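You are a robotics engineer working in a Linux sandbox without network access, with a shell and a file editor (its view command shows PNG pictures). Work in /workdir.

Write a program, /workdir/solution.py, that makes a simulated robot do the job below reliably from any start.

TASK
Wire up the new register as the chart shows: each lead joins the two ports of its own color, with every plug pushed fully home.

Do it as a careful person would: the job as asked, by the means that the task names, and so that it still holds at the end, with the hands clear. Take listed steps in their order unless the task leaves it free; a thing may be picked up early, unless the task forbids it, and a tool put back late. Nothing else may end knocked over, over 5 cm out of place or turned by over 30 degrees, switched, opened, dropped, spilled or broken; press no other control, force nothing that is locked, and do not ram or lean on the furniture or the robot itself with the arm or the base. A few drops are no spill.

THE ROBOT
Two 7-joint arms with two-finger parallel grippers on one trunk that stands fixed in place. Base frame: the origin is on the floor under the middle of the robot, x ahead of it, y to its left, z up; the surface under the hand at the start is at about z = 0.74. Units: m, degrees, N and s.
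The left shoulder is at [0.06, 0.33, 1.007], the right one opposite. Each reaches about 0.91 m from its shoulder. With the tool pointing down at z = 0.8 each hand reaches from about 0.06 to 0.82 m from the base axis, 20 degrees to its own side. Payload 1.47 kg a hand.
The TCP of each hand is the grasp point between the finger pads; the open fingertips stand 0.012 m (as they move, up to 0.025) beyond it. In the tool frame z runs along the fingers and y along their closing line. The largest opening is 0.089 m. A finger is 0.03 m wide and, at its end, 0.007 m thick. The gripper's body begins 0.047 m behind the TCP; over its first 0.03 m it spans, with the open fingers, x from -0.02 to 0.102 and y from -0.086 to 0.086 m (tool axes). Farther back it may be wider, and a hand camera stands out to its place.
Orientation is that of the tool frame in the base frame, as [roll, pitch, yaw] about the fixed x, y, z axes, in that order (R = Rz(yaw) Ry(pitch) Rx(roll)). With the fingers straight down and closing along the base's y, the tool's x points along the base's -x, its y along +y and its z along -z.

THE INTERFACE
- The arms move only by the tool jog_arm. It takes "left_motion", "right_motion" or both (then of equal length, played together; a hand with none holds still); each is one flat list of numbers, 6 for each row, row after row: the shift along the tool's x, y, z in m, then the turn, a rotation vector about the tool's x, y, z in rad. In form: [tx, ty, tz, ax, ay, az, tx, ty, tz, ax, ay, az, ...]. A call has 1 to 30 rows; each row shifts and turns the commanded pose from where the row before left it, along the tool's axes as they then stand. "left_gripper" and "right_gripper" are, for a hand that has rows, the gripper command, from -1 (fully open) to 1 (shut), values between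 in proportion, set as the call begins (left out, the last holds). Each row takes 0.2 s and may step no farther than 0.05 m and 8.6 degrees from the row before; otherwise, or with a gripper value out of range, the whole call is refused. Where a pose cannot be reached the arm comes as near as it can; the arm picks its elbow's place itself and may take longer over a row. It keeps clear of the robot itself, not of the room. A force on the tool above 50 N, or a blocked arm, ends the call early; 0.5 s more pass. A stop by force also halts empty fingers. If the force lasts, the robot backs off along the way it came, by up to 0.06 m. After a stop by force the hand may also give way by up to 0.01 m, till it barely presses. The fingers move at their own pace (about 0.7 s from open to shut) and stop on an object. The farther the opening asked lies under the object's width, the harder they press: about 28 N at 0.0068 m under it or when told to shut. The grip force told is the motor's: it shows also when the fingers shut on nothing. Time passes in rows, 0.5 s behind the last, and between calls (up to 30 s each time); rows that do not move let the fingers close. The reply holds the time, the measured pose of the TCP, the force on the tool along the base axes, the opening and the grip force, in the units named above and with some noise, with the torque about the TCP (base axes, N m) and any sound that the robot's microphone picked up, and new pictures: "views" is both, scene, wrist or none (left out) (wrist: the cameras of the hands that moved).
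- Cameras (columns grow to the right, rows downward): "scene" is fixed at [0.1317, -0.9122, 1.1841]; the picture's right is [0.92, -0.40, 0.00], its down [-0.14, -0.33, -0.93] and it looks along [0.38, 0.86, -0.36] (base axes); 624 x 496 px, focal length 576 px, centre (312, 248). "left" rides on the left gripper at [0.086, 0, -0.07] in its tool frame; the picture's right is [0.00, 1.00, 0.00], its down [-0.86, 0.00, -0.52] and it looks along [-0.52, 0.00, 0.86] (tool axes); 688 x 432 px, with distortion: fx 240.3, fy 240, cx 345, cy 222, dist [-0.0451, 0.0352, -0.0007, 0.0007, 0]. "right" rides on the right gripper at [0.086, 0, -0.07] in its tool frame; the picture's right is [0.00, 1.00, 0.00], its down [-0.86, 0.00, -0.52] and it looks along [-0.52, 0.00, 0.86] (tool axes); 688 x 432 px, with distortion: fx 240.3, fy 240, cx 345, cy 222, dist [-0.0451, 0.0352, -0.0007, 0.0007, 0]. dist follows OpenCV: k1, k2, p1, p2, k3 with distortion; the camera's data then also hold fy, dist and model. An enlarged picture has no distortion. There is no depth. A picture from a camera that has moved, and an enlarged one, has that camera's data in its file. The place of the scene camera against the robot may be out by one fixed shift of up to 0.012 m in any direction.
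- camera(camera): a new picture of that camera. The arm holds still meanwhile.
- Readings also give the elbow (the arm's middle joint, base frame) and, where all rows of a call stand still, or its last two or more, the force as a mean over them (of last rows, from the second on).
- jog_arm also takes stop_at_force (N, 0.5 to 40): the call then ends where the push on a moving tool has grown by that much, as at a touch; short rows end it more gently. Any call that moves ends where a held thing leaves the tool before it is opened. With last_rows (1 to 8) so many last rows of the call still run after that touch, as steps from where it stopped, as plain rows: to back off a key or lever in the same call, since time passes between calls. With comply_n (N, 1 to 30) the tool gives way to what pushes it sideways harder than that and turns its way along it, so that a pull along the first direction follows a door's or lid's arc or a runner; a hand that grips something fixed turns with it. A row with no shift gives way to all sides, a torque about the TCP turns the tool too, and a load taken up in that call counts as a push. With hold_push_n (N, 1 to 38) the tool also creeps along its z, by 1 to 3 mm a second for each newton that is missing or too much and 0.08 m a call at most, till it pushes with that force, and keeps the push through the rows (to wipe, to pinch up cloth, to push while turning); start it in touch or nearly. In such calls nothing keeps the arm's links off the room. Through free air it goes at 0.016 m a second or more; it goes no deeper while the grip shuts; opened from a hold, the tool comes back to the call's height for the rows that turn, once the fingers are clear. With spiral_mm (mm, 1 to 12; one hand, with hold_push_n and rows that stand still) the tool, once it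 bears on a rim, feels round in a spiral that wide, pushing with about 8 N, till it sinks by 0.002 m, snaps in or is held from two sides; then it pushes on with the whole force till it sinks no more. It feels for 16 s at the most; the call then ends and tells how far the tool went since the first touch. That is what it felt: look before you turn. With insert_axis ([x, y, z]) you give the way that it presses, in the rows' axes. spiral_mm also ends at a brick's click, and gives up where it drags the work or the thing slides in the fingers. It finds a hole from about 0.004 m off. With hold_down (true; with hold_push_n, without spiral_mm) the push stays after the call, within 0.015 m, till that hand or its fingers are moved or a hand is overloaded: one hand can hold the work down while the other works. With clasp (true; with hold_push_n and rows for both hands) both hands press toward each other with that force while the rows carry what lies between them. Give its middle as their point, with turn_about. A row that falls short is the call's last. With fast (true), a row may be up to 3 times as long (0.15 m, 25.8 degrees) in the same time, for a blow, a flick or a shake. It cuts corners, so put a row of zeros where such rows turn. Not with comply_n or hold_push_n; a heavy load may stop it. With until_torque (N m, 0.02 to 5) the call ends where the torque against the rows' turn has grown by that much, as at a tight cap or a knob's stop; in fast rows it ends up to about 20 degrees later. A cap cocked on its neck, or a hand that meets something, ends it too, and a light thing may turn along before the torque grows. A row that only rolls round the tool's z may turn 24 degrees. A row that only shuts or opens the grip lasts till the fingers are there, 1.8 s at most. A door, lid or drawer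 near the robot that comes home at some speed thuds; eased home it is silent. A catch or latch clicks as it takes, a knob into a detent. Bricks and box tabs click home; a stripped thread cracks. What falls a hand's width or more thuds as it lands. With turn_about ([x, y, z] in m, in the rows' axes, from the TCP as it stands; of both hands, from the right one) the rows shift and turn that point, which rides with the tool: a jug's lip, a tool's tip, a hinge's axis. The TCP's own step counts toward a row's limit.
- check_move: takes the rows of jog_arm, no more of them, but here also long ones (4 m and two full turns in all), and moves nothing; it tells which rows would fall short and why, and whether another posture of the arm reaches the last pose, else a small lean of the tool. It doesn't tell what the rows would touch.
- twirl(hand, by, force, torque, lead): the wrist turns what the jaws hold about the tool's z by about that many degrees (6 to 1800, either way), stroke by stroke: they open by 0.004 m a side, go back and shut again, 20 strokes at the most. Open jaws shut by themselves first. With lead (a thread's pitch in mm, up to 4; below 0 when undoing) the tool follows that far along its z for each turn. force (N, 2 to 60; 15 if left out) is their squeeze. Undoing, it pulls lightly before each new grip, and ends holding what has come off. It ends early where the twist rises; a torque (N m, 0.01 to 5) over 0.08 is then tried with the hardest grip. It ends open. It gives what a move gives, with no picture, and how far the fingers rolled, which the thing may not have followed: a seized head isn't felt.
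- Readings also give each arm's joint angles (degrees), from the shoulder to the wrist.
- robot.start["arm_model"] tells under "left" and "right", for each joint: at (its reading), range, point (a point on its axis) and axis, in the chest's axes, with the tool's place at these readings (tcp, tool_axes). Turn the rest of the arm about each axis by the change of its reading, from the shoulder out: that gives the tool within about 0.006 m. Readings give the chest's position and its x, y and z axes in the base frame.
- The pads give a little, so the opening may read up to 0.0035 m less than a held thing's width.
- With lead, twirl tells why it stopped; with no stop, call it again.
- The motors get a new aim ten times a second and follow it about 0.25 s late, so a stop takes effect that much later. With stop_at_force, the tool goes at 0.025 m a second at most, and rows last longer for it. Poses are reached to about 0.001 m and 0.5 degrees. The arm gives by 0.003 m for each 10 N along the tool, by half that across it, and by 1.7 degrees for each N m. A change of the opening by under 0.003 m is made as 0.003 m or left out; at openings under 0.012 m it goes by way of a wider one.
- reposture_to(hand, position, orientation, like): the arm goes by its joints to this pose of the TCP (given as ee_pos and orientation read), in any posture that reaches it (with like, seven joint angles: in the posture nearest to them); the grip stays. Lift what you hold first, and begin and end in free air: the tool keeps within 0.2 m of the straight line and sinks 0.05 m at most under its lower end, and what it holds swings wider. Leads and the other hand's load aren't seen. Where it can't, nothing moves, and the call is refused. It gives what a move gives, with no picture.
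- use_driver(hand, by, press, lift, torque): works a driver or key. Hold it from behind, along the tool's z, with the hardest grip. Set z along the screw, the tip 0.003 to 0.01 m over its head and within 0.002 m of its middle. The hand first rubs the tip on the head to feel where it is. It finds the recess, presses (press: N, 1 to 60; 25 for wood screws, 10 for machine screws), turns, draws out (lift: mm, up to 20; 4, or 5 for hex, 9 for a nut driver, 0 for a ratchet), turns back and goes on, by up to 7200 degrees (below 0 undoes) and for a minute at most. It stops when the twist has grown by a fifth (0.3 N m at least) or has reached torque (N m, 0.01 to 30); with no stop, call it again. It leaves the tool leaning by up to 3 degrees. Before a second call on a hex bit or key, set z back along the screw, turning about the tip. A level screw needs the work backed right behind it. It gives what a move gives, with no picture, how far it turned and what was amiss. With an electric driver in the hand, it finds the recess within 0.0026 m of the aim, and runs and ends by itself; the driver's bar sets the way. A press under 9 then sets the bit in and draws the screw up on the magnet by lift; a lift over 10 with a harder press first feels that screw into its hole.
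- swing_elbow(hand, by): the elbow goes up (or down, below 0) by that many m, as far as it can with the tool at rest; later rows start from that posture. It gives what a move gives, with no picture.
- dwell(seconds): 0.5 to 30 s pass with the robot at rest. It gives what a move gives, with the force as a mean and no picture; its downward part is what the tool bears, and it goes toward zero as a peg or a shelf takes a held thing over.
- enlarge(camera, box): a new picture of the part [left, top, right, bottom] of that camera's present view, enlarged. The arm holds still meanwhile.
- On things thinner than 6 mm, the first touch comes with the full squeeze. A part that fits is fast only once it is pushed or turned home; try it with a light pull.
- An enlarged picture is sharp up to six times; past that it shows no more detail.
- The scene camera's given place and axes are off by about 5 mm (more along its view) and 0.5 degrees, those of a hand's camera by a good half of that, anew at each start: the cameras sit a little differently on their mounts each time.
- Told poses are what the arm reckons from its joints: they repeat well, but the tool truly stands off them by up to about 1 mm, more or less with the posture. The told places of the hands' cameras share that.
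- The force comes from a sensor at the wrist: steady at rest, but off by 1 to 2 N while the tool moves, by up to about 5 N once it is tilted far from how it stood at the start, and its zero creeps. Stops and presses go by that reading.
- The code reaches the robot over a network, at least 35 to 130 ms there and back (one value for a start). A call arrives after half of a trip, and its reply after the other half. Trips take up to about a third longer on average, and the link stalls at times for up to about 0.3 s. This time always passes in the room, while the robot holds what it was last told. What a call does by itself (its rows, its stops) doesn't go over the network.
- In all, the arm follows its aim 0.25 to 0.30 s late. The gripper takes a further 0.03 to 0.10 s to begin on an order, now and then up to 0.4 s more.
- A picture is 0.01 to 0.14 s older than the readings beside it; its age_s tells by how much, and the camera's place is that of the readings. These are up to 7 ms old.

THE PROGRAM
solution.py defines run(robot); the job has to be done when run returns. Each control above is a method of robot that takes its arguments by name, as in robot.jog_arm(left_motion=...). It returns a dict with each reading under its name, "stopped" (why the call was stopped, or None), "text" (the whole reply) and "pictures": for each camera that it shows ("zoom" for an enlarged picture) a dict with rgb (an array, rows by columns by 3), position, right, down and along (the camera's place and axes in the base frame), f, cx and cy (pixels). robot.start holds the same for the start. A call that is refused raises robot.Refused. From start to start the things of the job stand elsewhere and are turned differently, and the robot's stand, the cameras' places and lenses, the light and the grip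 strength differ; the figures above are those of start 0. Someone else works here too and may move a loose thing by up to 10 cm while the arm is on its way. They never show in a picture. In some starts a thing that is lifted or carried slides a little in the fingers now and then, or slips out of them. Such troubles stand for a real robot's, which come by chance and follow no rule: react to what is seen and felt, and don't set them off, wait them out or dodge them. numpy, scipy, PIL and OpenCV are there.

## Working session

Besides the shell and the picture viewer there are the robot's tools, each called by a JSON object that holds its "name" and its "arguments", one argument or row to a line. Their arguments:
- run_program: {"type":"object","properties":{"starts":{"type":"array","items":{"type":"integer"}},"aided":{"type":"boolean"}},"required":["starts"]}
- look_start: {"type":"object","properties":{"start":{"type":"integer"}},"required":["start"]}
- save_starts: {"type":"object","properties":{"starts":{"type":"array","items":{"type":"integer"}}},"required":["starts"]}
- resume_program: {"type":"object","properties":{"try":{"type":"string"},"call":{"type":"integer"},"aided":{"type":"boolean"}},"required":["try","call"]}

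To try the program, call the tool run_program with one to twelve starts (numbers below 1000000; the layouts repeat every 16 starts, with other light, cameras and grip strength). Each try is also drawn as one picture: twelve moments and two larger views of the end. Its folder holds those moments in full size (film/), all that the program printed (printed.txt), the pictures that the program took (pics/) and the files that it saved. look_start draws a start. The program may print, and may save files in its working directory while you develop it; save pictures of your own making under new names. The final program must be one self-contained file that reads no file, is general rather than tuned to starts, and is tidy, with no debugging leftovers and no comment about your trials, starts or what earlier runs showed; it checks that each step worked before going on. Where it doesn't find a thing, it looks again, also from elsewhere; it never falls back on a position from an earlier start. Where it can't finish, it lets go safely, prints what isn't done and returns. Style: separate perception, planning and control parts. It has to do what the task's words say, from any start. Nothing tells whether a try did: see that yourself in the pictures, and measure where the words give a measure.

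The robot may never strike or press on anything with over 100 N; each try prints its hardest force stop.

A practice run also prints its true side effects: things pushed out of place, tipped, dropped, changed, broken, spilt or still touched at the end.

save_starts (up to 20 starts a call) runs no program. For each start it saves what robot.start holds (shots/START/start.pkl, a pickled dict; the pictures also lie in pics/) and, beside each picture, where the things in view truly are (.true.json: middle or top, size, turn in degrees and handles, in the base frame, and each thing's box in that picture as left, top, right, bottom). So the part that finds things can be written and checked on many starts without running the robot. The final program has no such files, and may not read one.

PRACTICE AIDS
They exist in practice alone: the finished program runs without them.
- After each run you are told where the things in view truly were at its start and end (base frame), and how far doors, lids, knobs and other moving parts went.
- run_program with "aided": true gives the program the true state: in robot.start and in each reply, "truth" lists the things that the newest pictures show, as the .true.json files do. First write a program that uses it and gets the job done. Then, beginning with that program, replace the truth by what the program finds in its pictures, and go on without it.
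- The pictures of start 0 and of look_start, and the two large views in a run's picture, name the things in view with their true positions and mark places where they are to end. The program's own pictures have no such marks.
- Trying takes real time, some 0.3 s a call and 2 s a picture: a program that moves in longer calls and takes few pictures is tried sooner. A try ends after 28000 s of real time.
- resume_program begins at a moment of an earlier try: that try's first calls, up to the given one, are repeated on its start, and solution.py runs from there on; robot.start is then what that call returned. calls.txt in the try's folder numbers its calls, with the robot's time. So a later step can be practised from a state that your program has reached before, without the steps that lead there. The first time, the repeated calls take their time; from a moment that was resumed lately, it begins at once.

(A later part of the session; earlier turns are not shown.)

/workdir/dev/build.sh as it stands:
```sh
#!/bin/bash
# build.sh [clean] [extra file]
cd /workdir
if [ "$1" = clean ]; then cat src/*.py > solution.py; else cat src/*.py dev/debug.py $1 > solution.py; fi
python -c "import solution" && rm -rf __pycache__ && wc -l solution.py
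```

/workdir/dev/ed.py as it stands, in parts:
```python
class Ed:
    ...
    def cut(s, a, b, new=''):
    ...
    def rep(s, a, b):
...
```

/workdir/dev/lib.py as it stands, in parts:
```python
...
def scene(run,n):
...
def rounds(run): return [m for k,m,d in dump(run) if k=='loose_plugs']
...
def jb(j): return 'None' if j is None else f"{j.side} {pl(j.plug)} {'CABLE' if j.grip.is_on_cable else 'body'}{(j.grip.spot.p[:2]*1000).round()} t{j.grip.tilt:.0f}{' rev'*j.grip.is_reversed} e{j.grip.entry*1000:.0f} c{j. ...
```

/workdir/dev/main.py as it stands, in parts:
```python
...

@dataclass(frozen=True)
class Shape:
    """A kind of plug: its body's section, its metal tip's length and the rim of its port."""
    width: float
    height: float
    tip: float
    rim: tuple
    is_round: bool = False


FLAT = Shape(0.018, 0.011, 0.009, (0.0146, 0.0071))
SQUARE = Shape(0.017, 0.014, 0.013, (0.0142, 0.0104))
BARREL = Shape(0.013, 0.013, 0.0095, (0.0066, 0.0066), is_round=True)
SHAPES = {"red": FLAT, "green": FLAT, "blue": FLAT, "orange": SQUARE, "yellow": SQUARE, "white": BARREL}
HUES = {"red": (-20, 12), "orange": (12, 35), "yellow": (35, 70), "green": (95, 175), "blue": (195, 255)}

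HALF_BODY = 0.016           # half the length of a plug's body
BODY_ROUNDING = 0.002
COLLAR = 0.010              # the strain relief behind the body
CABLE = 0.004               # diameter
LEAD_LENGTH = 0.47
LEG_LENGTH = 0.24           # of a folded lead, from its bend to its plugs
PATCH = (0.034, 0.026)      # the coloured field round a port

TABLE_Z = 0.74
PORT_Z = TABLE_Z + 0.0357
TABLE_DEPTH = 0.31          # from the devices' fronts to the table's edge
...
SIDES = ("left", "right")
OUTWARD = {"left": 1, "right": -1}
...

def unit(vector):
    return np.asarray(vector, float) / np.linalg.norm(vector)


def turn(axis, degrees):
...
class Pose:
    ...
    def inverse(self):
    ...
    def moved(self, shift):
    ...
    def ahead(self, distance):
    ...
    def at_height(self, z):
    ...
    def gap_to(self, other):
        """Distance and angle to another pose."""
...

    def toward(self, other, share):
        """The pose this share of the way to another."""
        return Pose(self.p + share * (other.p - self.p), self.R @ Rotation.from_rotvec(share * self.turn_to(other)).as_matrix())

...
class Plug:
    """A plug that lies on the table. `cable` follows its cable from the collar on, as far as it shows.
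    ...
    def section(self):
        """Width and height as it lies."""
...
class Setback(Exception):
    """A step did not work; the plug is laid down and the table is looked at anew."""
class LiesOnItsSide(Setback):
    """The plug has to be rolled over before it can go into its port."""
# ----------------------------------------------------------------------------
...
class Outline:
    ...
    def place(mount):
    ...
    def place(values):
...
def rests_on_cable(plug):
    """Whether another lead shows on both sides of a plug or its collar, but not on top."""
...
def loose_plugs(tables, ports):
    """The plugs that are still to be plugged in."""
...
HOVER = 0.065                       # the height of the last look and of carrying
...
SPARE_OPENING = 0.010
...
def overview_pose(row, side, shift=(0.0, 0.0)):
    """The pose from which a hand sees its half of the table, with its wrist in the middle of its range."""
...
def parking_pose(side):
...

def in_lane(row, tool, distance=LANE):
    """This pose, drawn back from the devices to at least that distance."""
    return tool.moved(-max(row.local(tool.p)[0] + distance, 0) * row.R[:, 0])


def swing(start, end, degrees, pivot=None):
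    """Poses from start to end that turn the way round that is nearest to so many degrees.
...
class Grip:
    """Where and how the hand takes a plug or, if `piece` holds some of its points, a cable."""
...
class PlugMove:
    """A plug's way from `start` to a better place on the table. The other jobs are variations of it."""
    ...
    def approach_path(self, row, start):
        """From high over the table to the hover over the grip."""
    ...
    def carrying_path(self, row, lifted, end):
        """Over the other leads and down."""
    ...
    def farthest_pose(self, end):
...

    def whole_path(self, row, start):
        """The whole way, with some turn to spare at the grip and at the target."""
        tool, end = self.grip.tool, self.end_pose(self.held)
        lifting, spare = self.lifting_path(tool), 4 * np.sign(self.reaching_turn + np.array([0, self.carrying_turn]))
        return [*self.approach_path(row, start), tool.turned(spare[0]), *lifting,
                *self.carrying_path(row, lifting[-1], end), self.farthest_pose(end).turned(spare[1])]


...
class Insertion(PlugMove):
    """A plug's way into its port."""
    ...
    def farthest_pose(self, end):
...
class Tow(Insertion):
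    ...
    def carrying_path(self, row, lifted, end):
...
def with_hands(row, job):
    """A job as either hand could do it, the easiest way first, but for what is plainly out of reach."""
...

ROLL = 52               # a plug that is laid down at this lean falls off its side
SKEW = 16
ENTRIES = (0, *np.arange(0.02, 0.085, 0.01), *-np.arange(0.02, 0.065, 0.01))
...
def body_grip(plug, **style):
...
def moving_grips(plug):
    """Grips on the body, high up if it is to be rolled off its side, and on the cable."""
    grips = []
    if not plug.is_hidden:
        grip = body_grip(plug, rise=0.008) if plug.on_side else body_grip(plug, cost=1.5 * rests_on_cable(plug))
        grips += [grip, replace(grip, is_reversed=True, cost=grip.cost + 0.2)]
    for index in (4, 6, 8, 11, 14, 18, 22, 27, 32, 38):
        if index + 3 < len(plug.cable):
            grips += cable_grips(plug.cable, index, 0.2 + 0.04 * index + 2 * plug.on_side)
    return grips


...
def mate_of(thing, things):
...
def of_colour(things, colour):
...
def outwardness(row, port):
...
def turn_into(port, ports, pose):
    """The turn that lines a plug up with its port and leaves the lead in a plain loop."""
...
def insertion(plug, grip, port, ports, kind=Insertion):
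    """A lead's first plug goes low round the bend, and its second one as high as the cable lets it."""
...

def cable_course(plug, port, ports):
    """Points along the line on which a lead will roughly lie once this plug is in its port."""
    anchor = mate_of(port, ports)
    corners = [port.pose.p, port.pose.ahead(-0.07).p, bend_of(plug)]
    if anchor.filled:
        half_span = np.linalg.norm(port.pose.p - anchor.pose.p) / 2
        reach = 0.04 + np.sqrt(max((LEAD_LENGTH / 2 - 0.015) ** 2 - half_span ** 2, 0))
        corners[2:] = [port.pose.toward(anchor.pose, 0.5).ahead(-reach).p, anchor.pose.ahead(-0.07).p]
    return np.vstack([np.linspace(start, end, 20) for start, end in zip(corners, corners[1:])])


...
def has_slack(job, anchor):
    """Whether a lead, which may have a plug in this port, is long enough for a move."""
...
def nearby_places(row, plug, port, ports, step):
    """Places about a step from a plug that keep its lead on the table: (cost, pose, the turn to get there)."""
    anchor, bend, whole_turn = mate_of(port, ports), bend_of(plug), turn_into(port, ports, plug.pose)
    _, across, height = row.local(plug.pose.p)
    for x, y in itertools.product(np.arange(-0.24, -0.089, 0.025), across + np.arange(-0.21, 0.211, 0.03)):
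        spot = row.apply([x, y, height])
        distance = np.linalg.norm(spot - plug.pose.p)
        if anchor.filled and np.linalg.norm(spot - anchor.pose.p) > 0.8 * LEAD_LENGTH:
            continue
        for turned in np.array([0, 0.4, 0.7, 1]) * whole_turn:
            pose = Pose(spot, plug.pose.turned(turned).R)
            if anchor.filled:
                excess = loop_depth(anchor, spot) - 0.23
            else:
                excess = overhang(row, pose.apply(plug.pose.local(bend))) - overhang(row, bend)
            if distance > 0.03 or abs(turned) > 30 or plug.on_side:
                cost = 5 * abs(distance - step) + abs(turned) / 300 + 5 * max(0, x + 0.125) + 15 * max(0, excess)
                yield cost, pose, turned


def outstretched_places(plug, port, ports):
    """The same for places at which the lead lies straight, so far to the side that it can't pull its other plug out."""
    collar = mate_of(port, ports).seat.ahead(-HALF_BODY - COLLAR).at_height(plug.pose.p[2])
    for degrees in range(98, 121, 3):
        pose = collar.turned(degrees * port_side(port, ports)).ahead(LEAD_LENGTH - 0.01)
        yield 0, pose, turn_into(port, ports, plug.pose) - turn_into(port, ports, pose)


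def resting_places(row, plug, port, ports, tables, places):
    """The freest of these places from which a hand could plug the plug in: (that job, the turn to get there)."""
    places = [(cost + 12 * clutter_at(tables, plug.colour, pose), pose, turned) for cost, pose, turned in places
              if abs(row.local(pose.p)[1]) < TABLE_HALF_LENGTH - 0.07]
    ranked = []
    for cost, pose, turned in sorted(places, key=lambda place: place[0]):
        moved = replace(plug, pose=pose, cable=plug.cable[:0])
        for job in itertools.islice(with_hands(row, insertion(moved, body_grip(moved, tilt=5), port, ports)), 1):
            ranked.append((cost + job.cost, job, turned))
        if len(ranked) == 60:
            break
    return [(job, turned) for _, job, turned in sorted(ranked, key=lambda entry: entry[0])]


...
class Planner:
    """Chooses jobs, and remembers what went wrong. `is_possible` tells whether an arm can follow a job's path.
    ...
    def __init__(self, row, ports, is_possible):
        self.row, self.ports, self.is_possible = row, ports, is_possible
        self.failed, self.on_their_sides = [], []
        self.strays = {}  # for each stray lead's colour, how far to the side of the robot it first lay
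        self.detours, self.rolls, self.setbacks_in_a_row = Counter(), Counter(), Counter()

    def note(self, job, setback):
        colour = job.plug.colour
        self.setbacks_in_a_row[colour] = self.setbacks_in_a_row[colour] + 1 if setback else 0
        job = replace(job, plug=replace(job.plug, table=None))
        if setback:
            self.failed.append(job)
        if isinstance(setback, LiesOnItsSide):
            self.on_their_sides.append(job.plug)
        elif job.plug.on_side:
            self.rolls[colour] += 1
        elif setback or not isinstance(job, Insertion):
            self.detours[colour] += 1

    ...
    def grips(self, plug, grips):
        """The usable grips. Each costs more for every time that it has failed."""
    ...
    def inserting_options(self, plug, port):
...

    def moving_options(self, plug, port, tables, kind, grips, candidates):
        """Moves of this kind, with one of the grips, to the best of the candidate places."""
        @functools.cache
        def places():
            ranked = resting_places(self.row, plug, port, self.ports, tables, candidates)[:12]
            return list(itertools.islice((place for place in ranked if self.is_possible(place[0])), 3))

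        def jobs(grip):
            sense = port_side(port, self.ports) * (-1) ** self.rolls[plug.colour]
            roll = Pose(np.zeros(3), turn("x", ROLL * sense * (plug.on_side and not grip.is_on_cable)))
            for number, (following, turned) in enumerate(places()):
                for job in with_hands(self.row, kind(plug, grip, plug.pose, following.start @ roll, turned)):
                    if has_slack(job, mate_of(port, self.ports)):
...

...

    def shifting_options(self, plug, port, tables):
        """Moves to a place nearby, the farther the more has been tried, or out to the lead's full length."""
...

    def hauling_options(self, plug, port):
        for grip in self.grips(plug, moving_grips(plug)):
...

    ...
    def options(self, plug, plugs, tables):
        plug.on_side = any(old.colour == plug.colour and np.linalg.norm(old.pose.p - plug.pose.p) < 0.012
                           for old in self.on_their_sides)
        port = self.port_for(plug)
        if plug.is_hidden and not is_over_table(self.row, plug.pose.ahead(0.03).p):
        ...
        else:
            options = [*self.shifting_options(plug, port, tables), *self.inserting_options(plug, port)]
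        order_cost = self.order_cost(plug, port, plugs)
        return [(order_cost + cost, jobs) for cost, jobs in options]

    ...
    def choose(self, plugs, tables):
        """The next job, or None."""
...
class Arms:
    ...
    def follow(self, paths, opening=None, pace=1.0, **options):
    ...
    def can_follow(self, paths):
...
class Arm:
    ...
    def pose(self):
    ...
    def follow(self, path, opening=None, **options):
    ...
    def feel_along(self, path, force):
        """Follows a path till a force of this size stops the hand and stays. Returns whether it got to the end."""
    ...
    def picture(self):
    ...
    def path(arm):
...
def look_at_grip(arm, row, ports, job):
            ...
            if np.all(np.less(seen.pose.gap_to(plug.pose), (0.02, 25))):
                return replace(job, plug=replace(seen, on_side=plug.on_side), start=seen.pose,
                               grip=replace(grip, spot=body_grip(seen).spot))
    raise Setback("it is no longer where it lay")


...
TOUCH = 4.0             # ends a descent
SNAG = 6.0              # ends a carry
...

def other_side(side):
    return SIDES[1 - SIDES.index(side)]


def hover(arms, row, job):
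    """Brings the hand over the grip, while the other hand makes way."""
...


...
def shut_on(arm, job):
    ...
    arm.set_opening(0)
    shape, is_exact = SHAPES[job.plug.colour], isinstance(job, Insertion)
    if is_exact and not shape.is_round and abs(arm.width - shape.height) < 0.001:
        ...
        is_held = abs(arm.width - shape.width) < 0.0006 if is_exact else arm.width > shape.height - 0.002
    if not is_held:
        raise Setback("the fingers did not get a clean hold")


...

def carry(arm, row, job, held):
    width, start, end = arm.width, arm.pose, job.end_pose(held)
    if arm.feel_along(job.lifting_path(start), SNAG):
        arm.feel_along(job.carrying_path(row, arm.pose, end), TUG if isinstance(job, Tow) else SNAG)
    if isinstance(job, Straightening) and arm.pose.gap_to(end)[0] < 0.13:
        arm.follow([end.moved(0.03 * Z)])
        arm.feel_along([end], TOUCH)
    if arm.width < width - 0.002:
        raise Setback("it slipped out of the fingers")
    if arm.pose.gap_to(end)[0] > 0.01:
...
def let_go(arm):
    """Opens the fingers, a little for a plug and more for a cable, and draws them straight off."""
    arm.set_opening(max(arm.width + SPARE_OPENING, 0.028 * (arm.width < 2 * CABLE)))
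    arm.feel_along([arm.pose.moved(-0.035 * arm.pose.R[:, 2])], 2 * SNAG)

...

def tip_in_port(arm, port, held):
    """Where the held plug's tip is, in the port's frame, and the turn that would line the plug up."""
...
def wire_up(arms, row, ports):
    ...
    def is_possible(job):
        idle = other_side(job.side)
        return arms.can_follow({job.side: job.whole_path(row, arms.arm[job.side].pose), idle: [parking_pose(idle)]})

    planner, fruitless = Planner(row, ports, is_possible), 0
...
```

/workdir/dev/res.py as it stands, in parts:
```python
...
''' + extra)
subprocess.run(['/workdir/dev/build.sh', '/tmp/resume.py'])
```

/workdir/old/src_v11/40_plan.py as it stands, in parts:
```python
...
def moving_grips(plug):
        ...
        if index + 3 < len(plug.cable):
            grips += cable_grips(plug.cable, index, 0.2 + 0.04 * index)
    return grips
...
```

View /tmp/a.png

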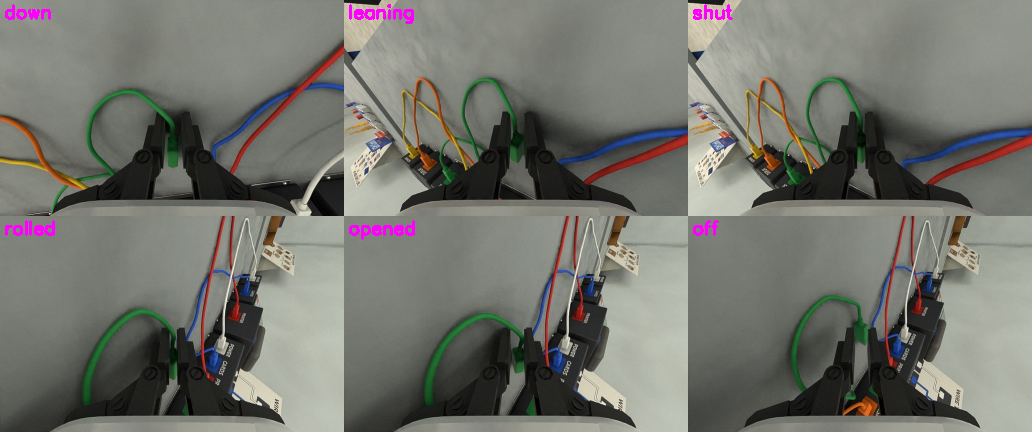

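```bash
cd /workdir; cp -r src old/src_v13a; cat dev/ed.py; cat > /tmp/e.py <<'EOF'
import sys; sys.path.insert(0,'/workdir/dev')
from ed import Ed
with Ed('00_head') as e:
    e.rep("LEG_LENGTH = 0.24           # of a folded lead, from its bend to its plugs\n", "")
    e.rep('"""The plug has to be rolled over before it can go into its port."""', '"""The plug has to be passed to the other hand before it can go into its port."""')
    e.rep('''def unit(vector):''', '''def other_side(side):
    return SIDES[1 - SIDES.index(side)]


def unit(vector):''')
    e.rep('''    def toward(self, other, share):''', '''    def rolled(self, degrees):
        return Pose(self.p, self.R @ turn("x", degrees))

    def toward(self, other, share):''')
with Ed('40_plan') as e:
    e.cut('''@dataclass
class Straightening''', '''@dataclass
class Haul''', '''@dataclass
class Handover(PlugMove):
    """The way of a plug that lies on its side to where the other hand takes it by its flanks, for the `onward` job.

    The hands meet at a right angle, each leaning to its own side.
    """
    onward: Insertion = None

    def end_pose(self, held):
        return self.target.rolled(-45 * OUTWARD[self.side]) @ held.inverse()

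    def taking_path(self, start, plug):
        """The other hand's way to the plug that is held out at this pose."""
        tool = plug.rolled(90 * OUTWARD[self.side]) @ self.onward.held.inverse()
        beside = Pose(backed_off(tool, 0.15).p, self.onward.grip.tool.R)
        return [*swing(start, beside, self.onward.reaching_turn), backed_off(tool, 0.05), tool]

    def paths(self, row, starts):
        paths, taker, end = super().paths(row, starts), self.onward.side, self.end_pose(self.held)
        taking = self.taking_path(parking_pose(taker), end @ self.held)
        paths[taker] = paths[taker] * len(paths[self.side]) + taking
        paths[self.side] += [end] * len(taking) + [backed_off(end, 0.1)]
        return paths


''')
    e.rep('''    def whole_path(self, row, start):
        """The whole way, with some turn to spare at the grip and at the target."""
        tool, end = self.grip.tool, self.end_pose(self.held)
''', '''    def paths(self, row, starts):
        """The whole way of each hand, with some turn to spare at the grip and at the target."""
        tool, end, idle = self.grip.tool, self.end_pose(self.held), other_side(self.side)
''')
    e.rep('''        return [*self.approach_path(row, start), tool.turned(spare[0]), *lifting,
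                *self.carrying_path(row, lifting[-1], end), self.farthest_pose(end).turned(spare[1])]
''', '''        path = [*self.approach_path(row, starts[self.side]), tool.turned(spare[0]), *lifting,
                *self.carrying_path(row, lifting[-1], end), self.farthest_pose(end).turned(spare[1])]
        return {self.side: path, idle: [parking_pose(idle)]}
''')
    e.rep('''def in_lane(''', '''def backed_off(tool, distance):
    return tool.moved(-distance * tool.R[:, 2])


def in_lane(''')
    e.rep("ROLL = 52               # a plug that is laid down at this lean falls off its side\n", "")
    e.rep('''    """Grips on the body, high up if it is to be rolled off its side, and on the cable."""''', '''    """Grips on the body and on the cable."""''')
    e.rep("grip = body_grip(plug, rise=0.008) if plug.on_side else body_grip(plug, cost=1.5 * rests_on_cable(plug))", "grip = body_grip(plug, cost=1.5 * rests_on_cable(plug))")
    e.rep("0.2 + 0.04 * index + 2 * plug.on_side)", "0.2 + 0.04 * index)")
    e.rep("abs(turned) > 30 or plug.on_side:", "abs(turned) > 30:")
    e.cut("def outstretched_places", "def resting_places", "")
    e.rep('''def cable_course(''', '''def handovers(row, plug, grip, port, ports):
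    """The ways to pass a plug on, before the inner one of its lead's ports. The other hand takes its rear half."""
    inner = min(of_colour(ports, port.colour), key=lambda own: outwardness(row, own))
    meeting = inner.pose.ahead(-0.17).moved(HOVER * Z)
    flat = Plug(plug.colour, meeting.at_height(TABLE_Z + SHAPES[plug.colour].height / 2), cable=plug.cable[:0])
    rear_grip = Grip(flat.pose.ahead(-0.013), flat.section[0], tilt=13, rise=-0.004)
    giving = Handover(plug, grip, plug.pose, meeting, turn_into(port, ports, plug.pose))
    taking = insertion(flat, rear_grip, port, ports)
    for job, onward in itertools.product(with_hands(row, giving), with_hands(row, replace(taking, rise=0))):
        if job.side != onward.side:
            yield replace(job, onward=onward, cost=(job.cost + onward.cost) / 2)


def cable_course(''')
    e.rep('''        self.failed, self.on_their_sides = [], []
''', '''        self.failed = []
        self.on_their_sides = {}  # by colour, the place of a plug that was felt to lie on its side
''')
    e.rep("self.detours, self.rolls, self.setbacks_in_a_row = Counter(), Counter(), Counter()", "self.detours, self.setbacks_in_a_row = Counter(), Counter()")
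    e.rep('''            self.on_their_sides.append(job.plug)
        elif job.plug.on_side:
            self.rolls[colour] += 1
        elif setback or not isinstance(job, Insertion):
''', '''            self.on_their_sides[colour] = job.plug.pose.p
            return
        self.on_their_sides.pop(colour, None)
        if setback or not isinstance(job, (Insertion, Handover)):
''')
    e.cut("    def moving_options", "    def hauling_options", '''    def passing_options(self, plug, port):
        front_grip = Grip(plug.pose.ahead(0.021), plug.section[0], is_reversed=True, spare=1.5 * SPARE_OPENING)
        for grip in self.grips(plug, [front_grip] * (plug.on_side and not plug.is_hidden)):
            yield grip.cost, (job for job in handovers(self.row, plug, grip, port, self.ports) if self.is_possible(job.onward))

    def moving_options(self, plug, port, tables):
        """Moves to a place nearby, the farther the more has been tried."""
        @functools.cache
        def places():
            nearby = nearby_places(self.row, plug, port, self.ports, 0.03 * min(self.detours[plug.colour], 4))
            ranked = resting_places(self.row, plug, port, self.ports, tables, nearby)[:12]
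            return list(itertools.islice((place for place in ranked if self.is_possible(place[0])), 3))

        def jobs(grip):
            for number, (following, turned) in enumerate(places()):
                for job in with_hands(self.row, PlugMove(plug, grip, plug.pose, following.start, turned)):
                    if has_slack(job, mate_of(port, self.ports)):
                        yield replace(job, cost=0.3 * job.cost + 0.2 * number)

        return [(self.MOVING_COST + grip.cost, jobs(grip)) for grip in self.grips(plug, moving_grips(plug))]

''')
    e.rep('''        plug.on_side = any(old.colour == plug.colour and np.linalg.norm(old.pose.p - plug.pose.p) < 0.012
                           for old in self.on_their_sides)
''', '''        plug.on_side = bool(np.linalg.norm(self.on_their_sides.get(plug.colour, 0) - plug.pose.p) < 0.03)
''')
    e.rep('''            options = [*self.shifting_options(plug, port, tables), *self.inserting_options(plug, port)]
''', '''            options = [*self.moving_options(plug, port, tables), *self.inserting_options(plug, port),
                       *self.passing_options(plug, port)]
''')
with Ed('50_control') as e:
    e.cut("def other_side", "def hover", "")
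    e.rep('''                return replace(job, plug=replace(seen, on_side=plug.on_side), start=seen.pose,
                               grip=replace(grip, spot=body_grip(seen).spot))
''', '''                start = seen.pose.at_height(TABLE_Z + plug.section[1] / 2)
                return replace(job, plug=replace(seen, on_side=plug.on_side), start=start,
                               grip=replace(grip, spot=start @ job.start.inverse() @ grip.spot))
''')
    e.cut('''    shape, is_exact = SHAPES''', '''    if not is_held:''', '''    shape = SHAPES[job.plug.colour]
    if isinstance(job, Insertion) and not shape.is_round and abs(arm.width - shape.height) < 0.001:
        raise LiesOnItsSide("the plug lies on its side")
    if job.grip.is_on_cable:
        is_held = 0.001 < arm.width < CABLE + 0.002
    elif isinstance(job, (Insertion, Handover)):
        is_held = abs(arm.width - job.grip.width) < (0.001 if job.plug.on_side else 0.0006)
    else:
        is_held = arm.width > shape.height - 0.002
''')
    e.cut("    if isinstance(job, Straightening)", "    if arm.width < width - 0.002:\n        raise", "")
    e.rep("arm.feel_along([arm.pose.moved(-0.035 * arm.pose.R[:, 2])], 2 * SNAG)", "arm.feel_along([backed_off(arm.pose, 0.035)], 2 * SNAG)")
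    e.rep('''def tip_in_port(''', '''def withdraw(arm):
    """Lets go of a plug that the other hand holds too, and makes way."""
    let_go(arm)
    clear = backed_off(arm.pose, 0.1)
    arm.follow([clear, *swing(clear, parking_pose(arm.side), arm.unwinding)])


def hand_over(giver, taker, job, held):
    *approach, tool = job.taking_path(taker.pose, giver.pose @ held)
    try:
        taker.follow(approach, job.onward.grip.opening)
        taker.feel_along([tool], TOUCH)
        if taker.pose.gap_to(tool)[0] > 0.003:
            raise Setback("the other hand did not get to it")
        shut_on(taker, job.onward)
    except Setback:
        withdraw(taker)
        raise
    withdraw(giver)


def tip_in_port(''')
    e.rep('''        carry(arm, row, job, held)
        if isinstance(job, Insertion):''', '''        carry(arm, row, job, held)
        if isinstance(job, Handover):
            hand_over(arm, arms.arm[job.onward.side], job, held)
            arm, job, held = arms.arm[job.onward.side], job.onward, job.onward.held
            carry(arm, row, job, held)
        if isinstance(job, Insertion):''')
    e.rep('''        idle = other_side(job.side)
        return arms.can_follow({job.side: job.whole_path(row, arms.arm[job.side].pose), idle: [parking_pose(idle)]})
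''', '''        return arms.can_follow(job.paths(row, {side: arm.pose for side, arm in arms.arm.items()}))
''')
EOF
python /tmp/e.py
cat > /tmp/s3.py <<'EOF'

_shut = shut_on
def shut_on(arm, job):
    if arm.pose.p[2] > 0.81: _R.enlarge(camera='scene', box=[60, 60, 420, 346]); arm.picture()
    _shut(arm, job)
EOF
python dev/res.py 034_124:623:4 /tmp/s3.py
```

```text
class Ed:
    def __init__(s, name): s.path = f'/workdir/src/{name}.py'; s.s = open(s.path).read()
    def cut(s, a, b, new=''):
        assert s.s.count(a) >= 1, a
        i = s.s.index(a); j = s.s.index(b, i) if b else len(s.s)
        s.s = s.s[:i] + new + s.s[j:]; return s
    def rep(s, a, b):
        assert s.s.count(a) == 1, (a, s.s.count(a))
        s.s = s.s.replace(a, b); return s
    def __enter__(s): return s
    def __exit__(s, t, *a):
        if t is None: open(s.path, 'w').write(s.s)
2140 solution.py
```

{"name": "resume_program", "arguments": {
  "try": "034_start124",
  "call": 623,
  "aided": true
}}

```text
start 124: the program ran to its end; ended at 1310 s after 49 calls; force stops 0; side effects: none; picture: runs/042_start124/film.png
truly, at the start (base frame, m): white lead middle [0.35, 0.121, 0.743]; white plug middle [0.34, -0.048, 0.746], turned -177.0 degrees; white plug middle [0.376, 0.008, 0.746], turned -177.0 degrees; blue lead middle [0.412, -0.325, 0.744]; blue plug middle [0.454, -0.159, 0.745], turned -24.0 degrees; blue plug middle [0.47, -0.231, 0.745], turned -8.0 degrees; red lead middle [0.291, 0.16, 0.743]; red plug middle [0.275, -0.008, 0.745], turned -179.0 degrees; red plug middle [0.314, 0.046, 0.745], turned -179.0 degrees; green lead middle [0.386, -0.34, 0.744]; green plug middle [0.367, -0.172, 0.745], turned -2.0 degrees; green plug middle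 [0.404, -0.227, 0.746], turned -2.0 degrees; orange lead middle [0.494, 0.134, 0.743]; orange plug middle [0.446, -0.027, 0.747], turned 163.0 degrees; orange plug middle [0.499, 0.014, 0.747], turned 163.0 degrees; yellow lead middle [0.254, -0.307, 0.742]
truly, at the end (base frame, m): white lead middle [0.42, 0.174, 0.757]; white plug middle [0.534, 0.01, 0.776], turned -90.0 degrees; white plug middle [0.534, 0.325, 0.776], turned -89.0 degrees; blue lead middle [0.441, 0.049, 0.756]; blue plug middle [0.533, 0.234, 0.776], turned -87.0 degrees; blue plug middle [0.533, -0.033, 0.775], turned -92.0 degrees; red lead middle [0.405, 0.041, 0.753]; red plug middle [0.533, -0.078, 0.776], turned -90.0 degrees; red plug middle [0.533, 0.118, 0.775], turned -90.0 degrees; green lead middle [0.424, -0.165, 0.754]; green plug middle [0.428, -0.05, 0.754], turned -175.0 degrees; green plug middle [0.533, -0.305, 0.775], turned -90.0 degrees; orange lead middle [0.416, -0.3, 0.756]; orange plug middle [0.535, -0.415, 0.776], turned -90.0 degrees; orange plug middle [0.535, -0.166, 0.776], turned -89.0 degrees; yellow lead middle [0.42, -0.366, 0.755]
green lead: the plug lies on its side; looking again.
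green lead: it is no longer where it lay; looking again.
green lead: the plug lies on its side; looking again.
open ports ['green']
clock 1310.3 calls 49
```

```bash
cd /workdir; grep -v -E "camera|enlarge|jog|rep0|look_over" runs/042_start124/log.txt | cut -c1-230
```

```text
   #1 t1219.8 dwe0 L [351.7, 172.1, 1008.6] [179.9, -15.9, 0.2] F[-0.3, -0.1, 0.1] w88.8 q[0.0, -46.0, 27.0, 148.0, 16.0, 60.0, 16.0] R [351.1, -368.4, 1009.2] [179.8, -16.2, 0.3] F[-1.0, -0.5, -0.1] w88.8 q[-13.0, -52.0, 3.0, 155
loose_plugs: green[419.0, -112.0]h-21SIDE filled o11 g11 y11 w11 o11 y11 w11 b11 r11 b11 r11 (0.3s)
   #5 check every row is in reach 0.9s
choose_job: right green[419.0, -112.0]h-21 body[414.0, -110.0] t5 e0 c0.00 -> Insertion [534.0, -122.0]h-0 turns 159 21 cost 0.16 (0.4s)
look_at_grip: green[420.0, -114.0]h-16 obs 0.00 moved [1.8, -1.9, -3.5] [0.0, 0.0, 5.2] (0.5s)
take_hold: SETBACK the plug lies on its side
do_job: SETBACK the plug lies on its side
loose_plugs: green[419.0, -113.0]h-22SIDE filled o11 g11 y11 w11 o11 y11 w11 b11 r11 b11 r11 (0.2s)
   #16 check every row is in reach 0.6s
   #17 check every row is in reach 0.2s
   #18 check every row is in reach 0.2s
   #19 check every row is in reach 0.1s
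choose_job: left green[419.0, -113.0]h-22SIDE CABLE[356.0, -109.0] t0 rev e0 c0.52 -> PlugMove [460.0, -23.0]h-22 turns 53 0 cost 0.02 (0.2s)
look_at_grip: SETBACK it is no longer where it lay
do_job: SETBACK it is no longer where it lay
loose_plugs: green[419.0, -113.0]h-22SIDE filled o11 g11 y11 w11 o11 y11 w11 b11 r11 b11 r11 (0.3s)
   #25 check every row is in reach 0.8s
choose_job: left green[419.0, -113.0]h-22 body[414.0, -111.0] t5 e0 c1.20 -> Insertion [534.0, -122.0]h-0 turns -201 21 cost 0.26 (0.3s)
look_at_grip: green[421.0, -115.0]h-17 obs 0.00 moved [2.6, -1.9, -3.5] [0.0, 0.0, 4.9] (0.5s)
take_hold: SETBACK the plug lies on its side
do_job: SETBACK the plug lies on its side
loose_plugs: green[419.0, -113.0]h-22SIDE filled o11 g11 y11 w11 o11 y11 w11 b11 r11 b11 r11 (0.2s)
   #36 check every row is in reach 0.7s
   #37 check every row is in reach 0.2s
   #38 check every row is in reach 0.2s
   #39 check every row is in reach 0.2s
choose_job: left green[419.0, -113.0]h-22SIDE CABLE[347.0, -124.0] t0 rev e0 c0.64 -> PlugMove [460.0, -23.0]h-22 turns 70 0 cost 0.02 (0.2s)
look_at_grip: green[419.0, -113.0]h-22SIDE obs 0.29 moved [-2.2, 0.3, 0.0] [0.0, 0.0, 0.0] (0.4s)
take_hold: entry 0 w 0.0032 z 0.7652 [34.9, 63.2, 14.5] [180.0, 0.0, 91.9] (0.0s)
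do_job: OK (0.4s)
```

```bash
cd /workdir; cat > /tmp/e.py <<'EOF'
import sys; sys.path.insert(0,'/workdir/dev')
from ed import Ed
with Ed('00_head') as e:
    e.rep('''class LiesOnItsSide(Setback):
    """The plug has to be passed to the other hand before it can go into its port."""''', '''class LiesOtherwise(Setback):
    """The fingers feel that a plug lies on its side where it was taken to lie flat, or the other way round."""''')
with Ed('40_plan') as e:
    e.rep('''        if isinstance(setback, LiesOnItsSide):
            self.on_their_sides[colour] = job.plug.pose.p
            return
        self.on_their_sides.pop(colour, None)
        if setback or''', '''        if isinstance(setback, LiesOtherwise):
            self.on_their_sides[colour] = 0 if job.plug.on_side else job.plug.pose.p
        elif setback or''')
    e.cut("        front_grip = ", "            yield grip.cost, (job for job in handovers", '''        for grip in self.grips(plug, passing_grips(plug)):
''')
    e.rep('''def moving_grips(''', '''def passing_grips(plug):
    """Grips on the front end of a plug that lies on its side."""
    if plug.is_hidden or not plug.on_side:
        return []
    grip = Grip(plug.pose.ahead(0.021), plug.section[0], spare=1.5 * SPARE_OPENING)
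    return [replace(grip, is_reversed=True), replace(grip, cost=0.2)]


def moving_grips(''')
with Ed('50_control') as e:
    e.cut('''    shape = SHAPES[job.plug.colour]
    if isinstance(job, Insertion) and''', '''    if job.grip.is_on_cable:
        is_held''', '''    shape, is_exact = SHAPES[job.plug.colour], isinstance(job, (Insertion, Handover))
    if is_exact and not shape.is_round and abs(arm.width - job.plug.section[1]) < 0.001:
        raise LiesOtherwise("the plug lies flat" if job.plug.on_side else "the plug lies on its side")
''')
    e.rep("    elif isinstance(job, (Insertion, Handover)):\n", "    elif is_exact:\n")
EOF
python /tmp/e.py; python dev/res.py 034_124:623:4 /tmp/s3.py
```

```text
2145 solution.py
```

{"name": "resume_program", "arguments": {
  "try": "034_start124",
  "call": 623,
  "aided": true
}}

```text
start 124: the program ran to its end; ended at 1243 s after 15 calls; force stops 0; side effects: none; picture: runs/043_start124/film.png
truly, at the start (base frame, m): white lead middle [0.35, 0.121, 0.743]; white plug middle [0.34, -0.048, 0.746], turned -177.0 degrees; white plug middle [0.376, 0.008, 0.746], turned -177.0 degrees; blue lead middle [0.412, -0.325, 0.744]; blue plug middle [0.454, -0.159, 0.745], turned -24.0 degrees; blue plug middle [0.47, -0.231, 0.745], turned -8.0 degrees; red lead middle [0.291, 0.16, 0.743]; red plug middle [0.275, -0.008, 0.745], turned -179.0 degrees; red plug middle [0.314, 0.046, 0.745], turned -179.0 degrees; green lead middle [0.386, -0.34, 0.744]; green plug middle [0.367, -0.172, 0.745], turned -2.0 degrees; green plug middle [0.404, -0.227, 0.746], turned -2.0 degrees; orange lead middle [0.494, 0.134, 0.743]; orange plug middle [0.446, -0.027, 0.747], turned 163.0 degrees; orange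 plug middle [0.499, 0.014, 0.747], turned 163.0 degrees; yellow lead middle [0.254, -0.307, 0.742]
truly, at the end (base frame, m): white lead middle [0.42, 0.173, 0.757]; white plug middle [0.534, 0.01, 0.776], turned -90.0 degrees; white plug middle [0.534, 0.325, 0.776], turned -89.0 degrees; blue lead middle [0.44, 0.049, 0.756]; blue plug middle [0.533, 0.234, 0.776], turned -87.0 degrees; blue plug middle [0.533, -0.033, 0.775], turned -92.0 degrees; red lead middle [0.404, 0.04, 0.753]; red plug middle [0.533, -0.078, 0.776], turned -90.0 degrees; red plug middle [0.533, 0.118, 0.775], turned -90.0 degrees; green lead middle [0.426, -0.195, 0.754]; green plug middle [0.419, -0.114, 0.751], turned 164.0 degrees; green plug middle [0.533, -0.305, 0.775], turned -90.0 degrees; orange lead middle [0.416, -0.3, 0.756]; orange plug middle [0.535, -0.415, 0.776], turned -90.0 degrees; orange plug middle [0.535, -0.166, 0.776], turned -89.0 degrees; yellow lead middle [0.42, -0.366, 0.755]
green lead: the plug lies on its side; looking again.
                      ~~~~~~~~~~~~~~~~~^^^^^^^^^^^^^^^^^^^^^^^^^^^^^^^^^^^^^^^^^^^^^^^^^^^^^^^^^^^^^^^^^^^
  File "solution.py", line 1134, in with_hands
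    poses, jobs = job.key_poses(), []
                  ~~~~~~~~~~~~~^^
  File "solution.py", line 1040, in key_poses
    return [(self.grip.tool, 0), (self.end_pose(self.held), self.carrying_turn)]
                                  ~~~~~~~~~~~~~^^^^^^^^^^^
  File "solution.py", line 1094, in end_pose
    return self.target.rolled(-45 * OUTWARD[self.side]) @ held.inverse()
                                    ~~~~~~~^^^^^^^^^^^
KeyError: None

clock 1243.0 calls 15
```

```bash
cd /workdir; grep -v -E "look_over" runs/043_start124/log.txt | sed -n '/Handover/,$p' | head -60 | cut -c1-200
```

```text
(no output)
```

```bash
cd /workdir; cat > /tmp/e.py <<'EOF'
import sys; sys.path.insert(0,'/workdir/dev')
from ed import Ed
with Ed('40_plan') as e:
    e.rep("return self.target.rolled(-45 * OUTWARD[self.side]) @ held.inverse()", "return self.target @ held.inverse()")
    e.cut("    giving = Handover(", "\n\ndef cable_course", '''    for onward in with_hands(row, Insertion(flat, rear_grip, flat.pose, port.seat, 0, port=port)):
        side = other_side(onward.side)
        giving = Handover(plug, grip, plug.pose, meeting.rolled(-45 * OUTWARD[side]), turn_into(port, ports, plug.pose))
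        for job in with_hands(row, giving):
            if job.side == side:
                yield replace(job, onward=onward, cost=(job.cost + onward.cost) / 2)
''')
    e.rep("TABLE_Z + SHAPES[plug.colour].height / 2), cable=plug.cable[:0])", "TABLE_Z + SHAPES[plug.colour].height / 2))")
EOF
python /tmp/e.py; python dev/res.py 034_124:623:3 /tmp/s3.py
cat > /tmp/t.py <<'EOF'
import sys; sys.path.insert(0,'/workdir/dev')
from lib import *
run='043_start124'; row,ports,T=scene(run,rounds(run)[1]); P=loose_plugs(T,ports)
starts={s:overview_pose(row,s) for s in SIDES}
pln=Planner(row,ports,lambda j: bool(j.paths(row,starts))); pln.on_their_sides['green']=P[0].pose.p
j=pln.choose(P,T); print(jb(j)); print(jb(j.onward)); print({k:len(v) for k,v in j.paths(row,starts).items()})
EOF
python /tmp/t.py
```

```text
2146 solution.py
right green[419, -112]h-22SIDE body[ 438. -120.] t0 e0 c0.20 -> Handover [ 380. -122.]h-0 turns 158 22 cost 0.17
left green[380, -122]h-0 body[ 367. -122.] t13 e0 c0.00 -> Insertion [ 534. -122.]h-0 turns -180 0 cost 0.18
{'right': 26, 'left': 25}
```

{"name": "resume_program", "arguments": {
  "try": "034_start124",
  "call": 623,
  "aided": true
}}

```text
start 124: the program ran to its end; ended at 1401 s after 79 calls; force stops 0; side effects: none; picture: runs/044_start124/film.png
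truly, at the start (base frame, m): white lead middle [0.35, 0.121, 0.743]; white plug middle [0.34, -0.048, 0.746], turned -177.0 degrees; white plug middle [0.376, 0.008, 0.746], turned -177.0 degrees; blue lead middle [0.412, -0.325, 0.744]; blue plug middle [0.454, -0.159, 0.745], turned -24.0 degrees; blue plug middle [0.47, -0.231, 0.745], turned -8.0 degrees; red lead middle [0.291, 0.16, 0.743]; red plug middle [0.275, -0.008, 0.745], turned -179.0 degrees; red plug middle [0.314, 0.046, 0.745], turned -179.0 degrees; green lead middle [0.386, -0.34, 0.744]; green plug middle [0.367, -0.172, 0.745], turned -2.0 degrees; green plug middle [0.404, -0.227, 0.746], turned -2.0 degrees; orange lead middle [0.494, 0.134, 0.743]; orange plug middle [0.446, -0.027, 0.747], turned 163.0 degrees; orange plug middle [0.499, 0.014, 0.747], turned 163.0 degrees; yellow lead middle [0.254, -0.307, 0.742]
truly, at the end (base frame, m): white lead middle [0.42, 0.173, 0.757]; white plug middle [0.534, 0.01, 0.776], turned -90.0 degrees; white plug middle [0.534, 0.325, 0.776], turned -89.0 degrees; blue lead middle [0.441, 0.049, 0.756]; blue plug middle [0.533, -0.033, 0.775], turned -92.0 degrees; red lead middle [0.404, 0.04, 0.753]; red plug middle [0.533, -0.078, 0.776], turned -90.0 degrees; red plug middle [0.533, 0.118, 0.775], turned -90.0 degrees; green lead middle [0.419, -0.178, 0.755]; green plug middle [0.435, -0.079, 0.752], turned 160.0 degrees; green plug middle [0.533, -0.305, 0.775], turned -90.0 degrees; orange lead middle [0.416, -0.3, 0.756]; orange plug middle [0.535, -0.415, 0.776], turned -90.0 degrees; orange plug middle [0.535, -0.166, 0.776], turned -89.0 degrees; yellow lead middle [0.42, -0.366, 0.755]; yellow plug middle [0.535, -0.21, 0.776],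 turned -90.0 degrees
green lead: the plug lies on its side; looking again.
green lead: it was held back on the way; looking again.
green lead: it was held back on the way; looking again.
open ports ['green']
clock 1401.1 calls 79
```

```bash
cd /workdir; grep -v -E "look_over" runs/044_start124/log.txt | sed -n '/SETBACK/,$p' | sed -n '6,62p' | cut -c1-200
```

```text
   #14 camera {'camera': 'left'} [(432, 688, 3)]
   #15 camera {'camera': 'right'} [(432, 688, 3)]
loose_plugs: green[419.0, -112.0]h-23SIDE filled o11 g11 y11 w11 o11 y11 w11 b11 r11 b11 r11 (0.2s)
   #16 check every row is in reach 0.6s
   #17 check every row is in reach 0.2s
   #18 check every row is in reach 0.2s
   #19 check every row is in reach 0.2s
   #20 check every row is in reach 0.2s
   #21 check every row is in reach 1.2s
choose_job: right green[419.0, -112.0]h-23SIDE body[438.0, -120.0] t0 e0 c0.20 -> Handover [380.0, -122.0]h-0 turns 157 23 cost 0.17 (0.2s)
   #22 t1249.4 jog23 L [320.9, 500.5, 1006.8] [179.9, -0.1, -0.3] F[-0.1, -0.2, 0.0] w88.8 q[-18.0, -34.0, -13.0, 140.0, -7.0, 73.0, -26.0] R [437.7, -120.7, 827.9] [-179.7, 0.0, 157.6] F[-1.0, -0.2, 
   #23 enlarge {'camera': 'right', 'box': [258, 100, 437, 310]} [(433, 688, 3)]
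look_at_grip: green[420.0, -114.0]h-17SIDE obs 0.00 moved [2.0, 0.9, 0.0] [0.0, 0.0, 5.8] (0.5s)
   #24 t1251.2 jog2 R [440.1, -119.3, 805.1] [-179.9, 0.1, 162.9] F[-0.3, -0.6, -0.4] w25.6 q[11.0, 10.0, 17.0, 136.0, -5.0, 35.0, -130.0] {'right_gripper': np.float64(0.416)}  
   #25 t1253.9 jog1 R [440.0, -120.4, 765.4] [180.0, 0.1, 163.4] F[-0.7, -0.1, 0.8] w25.6 {'stop_at_force': 4.0}  stopped in row 1 (right hand): the force on the tool changed by as much as was asked; 
   #26 t1254.7 jog1 R [439.9, -120.5, 765.3] [180.0, 0.1, 163.3] F[-0.7, -0.1, 0.7] w25.6   
   #27 t1256.2 jog2 R [439.8, -120.5, 765.4] [180.0, 0.1, 163.3] F[-0.6, -0.7, 0.6] w11.2 q[12.0, 16.0, 16.0, 136.0, -9.0, 29.0, -128.0] {'right_gripper': 1.0}  
take_hold: entry 0 w 0.0112 z 0.7654 [21.0, 0.0, 16.5] [180.0, 0.0, 180.0] (0.0s)
   #28 t1259.5 jog2 R [440.5, -120.8, 830.9] [179.9, 0.1, 163.3] F[-0.8, -0.3, -0.1] w11.2 q[10.0, 6.0, 18.0, 135.0, -3.0, 39.0, -132.0] {'stop_at_force': 6.0}  
   #29 t1264.9 jog14 R [400.7, -133.2, 852.0] [135.0, -0.2, 179.7] F[-1.0, -0.9, 0.7] w11.2 q[-85.0, 67.0, 85.0, 152.0, -46.0, 30.0, -141.0] {'stop_at_force': 6.0}  
   #30 t1272.3 jog30 L [346.9, -62.5, 898.7] [-141.9, 10.2, -172.3] F[-0.5, -0.5, 0.4] w27.6 q[128.0, -15.0, -77.0, 153.0, 5.0, -6.0, -134.0] {'left_gripper': np.float64(0.371)}  
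   #31 t1273.2 jog1 L [351.2, -74.1, 887.5] [-134.4, 9.2, -171.2] F[-0.3, -0.8, 0.4] w27.6 {'left_gripper': np.float64(0.371)}  
   #32 t1276.0 jog2 L [361.4, -108.7, 852.8] [-134.1, 8.8, -171.1] F[-0.4, -0.6, 0.7] w27.6 q[170.0, -30.0, -117.0, 146.0, 8.0, -24.0, -144.0] {'stop_at_force': 4.0}  
   #33 enlarge {'camera': 'scene', 'box': [60, 60, 420, 346]} [(496, 624, 3)]
   #34 camera {'camera': 'left'} [(432, 688, 3)]
   #35 t1277.5 jog2 L [360.6, -109.6, 853.7] [-133.9, 8.6, -170.9] F[-1.6, -2.9, 2.6] w18.4 q[171.0, -30.0, -117.0, 146.0, 8.0, -24.0, -143.0] {'left_gripper': 1.0}  
   #36 t1278.8 jog2 R [400.5, -133.7, 852.4] [134.6, -0.1, 179.8] F[-1.0, -1.4, 0.9] w20.8 q[-86.0, 67.0, 85.0, 152.0, -46.0, 30.0, -142.0] {'right_gripper': 0.524}  
   #37 t1280.8 jog1 R [400.2, -158.6, 876.7] [134.6, -0.1, 179.8] F[-1.2, -1.2, 1.1] w20.8 {'stop_at_force': 12.0}  
   #38 t1287.5 jog30 R [320.0, -499.1, 1009.0] [179.9, 0.1, 0.3] F[-0.5, -0.5, 0.5] w20.8 q[-153.0, 50.0, 137.0, 138.0, -32.0, 84.0, -1.0]   
   #39 t1290.8 jog2 L [361.4, -108.4, 918.0] [-134.1, 8.8, -171.1] F[-0.3, -0.6, 0.0] w18.4 q[150.0, -21.0, -96.0, 147.0, 6.0, -12.0, -136.0] {'stop_at_force': 6.0}  
   #40 t1295.5 jog16 L [445.3, -120.5, 918.4] [-180.0, 12.6, -179.0] F[-0.2, -0.6, -0.1] w18.4 q[176.0, -60.0, -92.0, 96.0, -73.0, 86.0, -89.0] {'stop_at_force': 6.0}  
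   #41 t1296.7 jog1 L [432.3, -120.0, 917.8] [-180.0, 12.6, -179.0] F[-0.1, -0.1, 0.1] w18.4 {'stop_at_force': 6.0}  
   #42 t1303.2 jog4 L [432.3, -120.1, 773.2] [-180.0, 12.6, -179.0] F[-0.2, -0.2, 0.2] w18.0 q[175.0, -80.0, -96.0, 102.0, -94.0, 84.0, -81.0] {'stop_at_force': 4.0}  
   #43 t1304.5 jog2 L [432.3, -120.0, 773.1] [-180.0, 12.6, -179.0] F[-0.4, -0.3, 0.2] w28.1 q[175.0, -80.0, -96.0, 102.0, -94.0, 84.0, -81.0] {'left_gripper': 0.371}  
   #44 t1306.5 jog1 L [424.8, -120.0, 806.9] [-180.0, 12.6, -179.0] F[-0.4, -0.3, 0.2] w28.1 {'stop_at_force': 12.0}  
   #45 t1314.9 jog6 L [425.4, -119.0, 994.6] [-179.8, 12.9, -178.9] F[-0.4, -0.4, 0.2] w28.1 q[175.0, -47.0, -93.0, 93.0, -60.0, 85.0, -93.0] {'stop_at_force': 4.0}  
do_job: SETBACK it was held back on the way
   #46 t1321.0 jog27 L [350.6, 171.8, 1009.1] [179.7, -15.9, -0.1] F[-0.2, -0.3, 0.1] w88.8 q[73.0, -48.0, -30.0, 147.0, -36.0, 69.0, 61.0] R [349.8, -367.6, 1008.3] [180.0, -16.2, 0.1] F[-0.9, -0.7, 
   #47 t1323.3 rep0 L [351.9, 171.9, 1009.3] [-180.0, -16.0, -0.3] F[-0.4, -0.4, 0.2] w88.8 q[0.0, -46.0, 27.0, 148.0, 15.0, 60.0, 16.0] {'hand': 'left', 'position': [0.35162871921634403, 0.1720782179
   #48 t1328.3 rep0 R [351.0, -368.2, 1008.5] [-179.9, -16.1, -0.1] F[-1.1, -0.8, -0.1] w88.8 q[-1.0, -52.0, -7.0, 155.0, -4.0, 61.0, -4.0] {'hand': 'right', 'position': [0.35090396010214975, -0.36792
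   #49 camera {'camera': 'left'} [(432, 688, 3)]
   #50 camera {'camera': 'right'} [(432, 688, 3)]
loose_plugs: green[440.0, -101.0]h-42SIDE filled o11 g11 y11 w11 o11 y11 w11 b11 r11 b11 r11 (0.2s)
   #51 check every row is in reach 0.6s
   #52 check every row is in reach 0.2s
   #53 check every row is in reach 0.2s
   #54 check every row is in reach 0.2s
   #55 check every row is in reach 0.2s
   #56 check every row is in reach 1.2s
choose_job: right green[440.0, -101.0]h-42SIDE body[456.0, -115.0] t0 e0 c0.20 -> Handover [380.0, -122.0]h-0 turns 138 42 cost 0.16 (0.2s)
   #57 t1335.5 jog22 L [318.2, 500.6, 1006.9] [-180.0, 0.0, 0.3] F[-0.3, -0.3, 0.2] w88.8 q[-15.0, -34.0, -15.0, 140.0, -9.0, 74.0, -25.0] R [455.9, -114.7, 830.0] [-179.8, 0.1, 138.2] F[-0.8, -0.4, 0
   #58 enlarge {'camera': 'right', 'box': [257, 99, 434, 307]} [(433, 688, 3)]
look_at_grip: green[441.0, -104.0]h-36SIDE obs 0.00 moved [2.7, 0.4, 0.0] [0.0, 0.0, 5.9] (0.4s)
   #59 t1337.1 jog2 R [457.6, -116.7, 805.5] [-179.9, -0.1, 143.7] F[-0.9, -0.3, 0.0] w25.6 q[35.0, 12.0, -7.0, 132.0, 2.0, 36.0, -117.0] {'right_gripper': np.float64(0.416)}  
   #60 t1339.4 jog1 R [458.6, -116.1, 765.2] [180.0, -0.1, 143.7] F[-0.6, -0.5, 0.9] w25.6 {'stop_at_force': 4.0}  
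   #61 t1340.6 jog2 R [458.3, -116.1, 765.2] [180.0, -0.1, 143.7] F[-1.1, -0.2, 0.4] w10.8 q[34.0, 18.0, -6.0, 132.0, 4.0, 30.0, -118.0] {'right_gripper': 1.0}  
take_hold: entry 0 w 0.0108 z 0.7652 [21.0, 0.0, 16.5] [-180.0, 0.0, -180.0] (0.0s)
```

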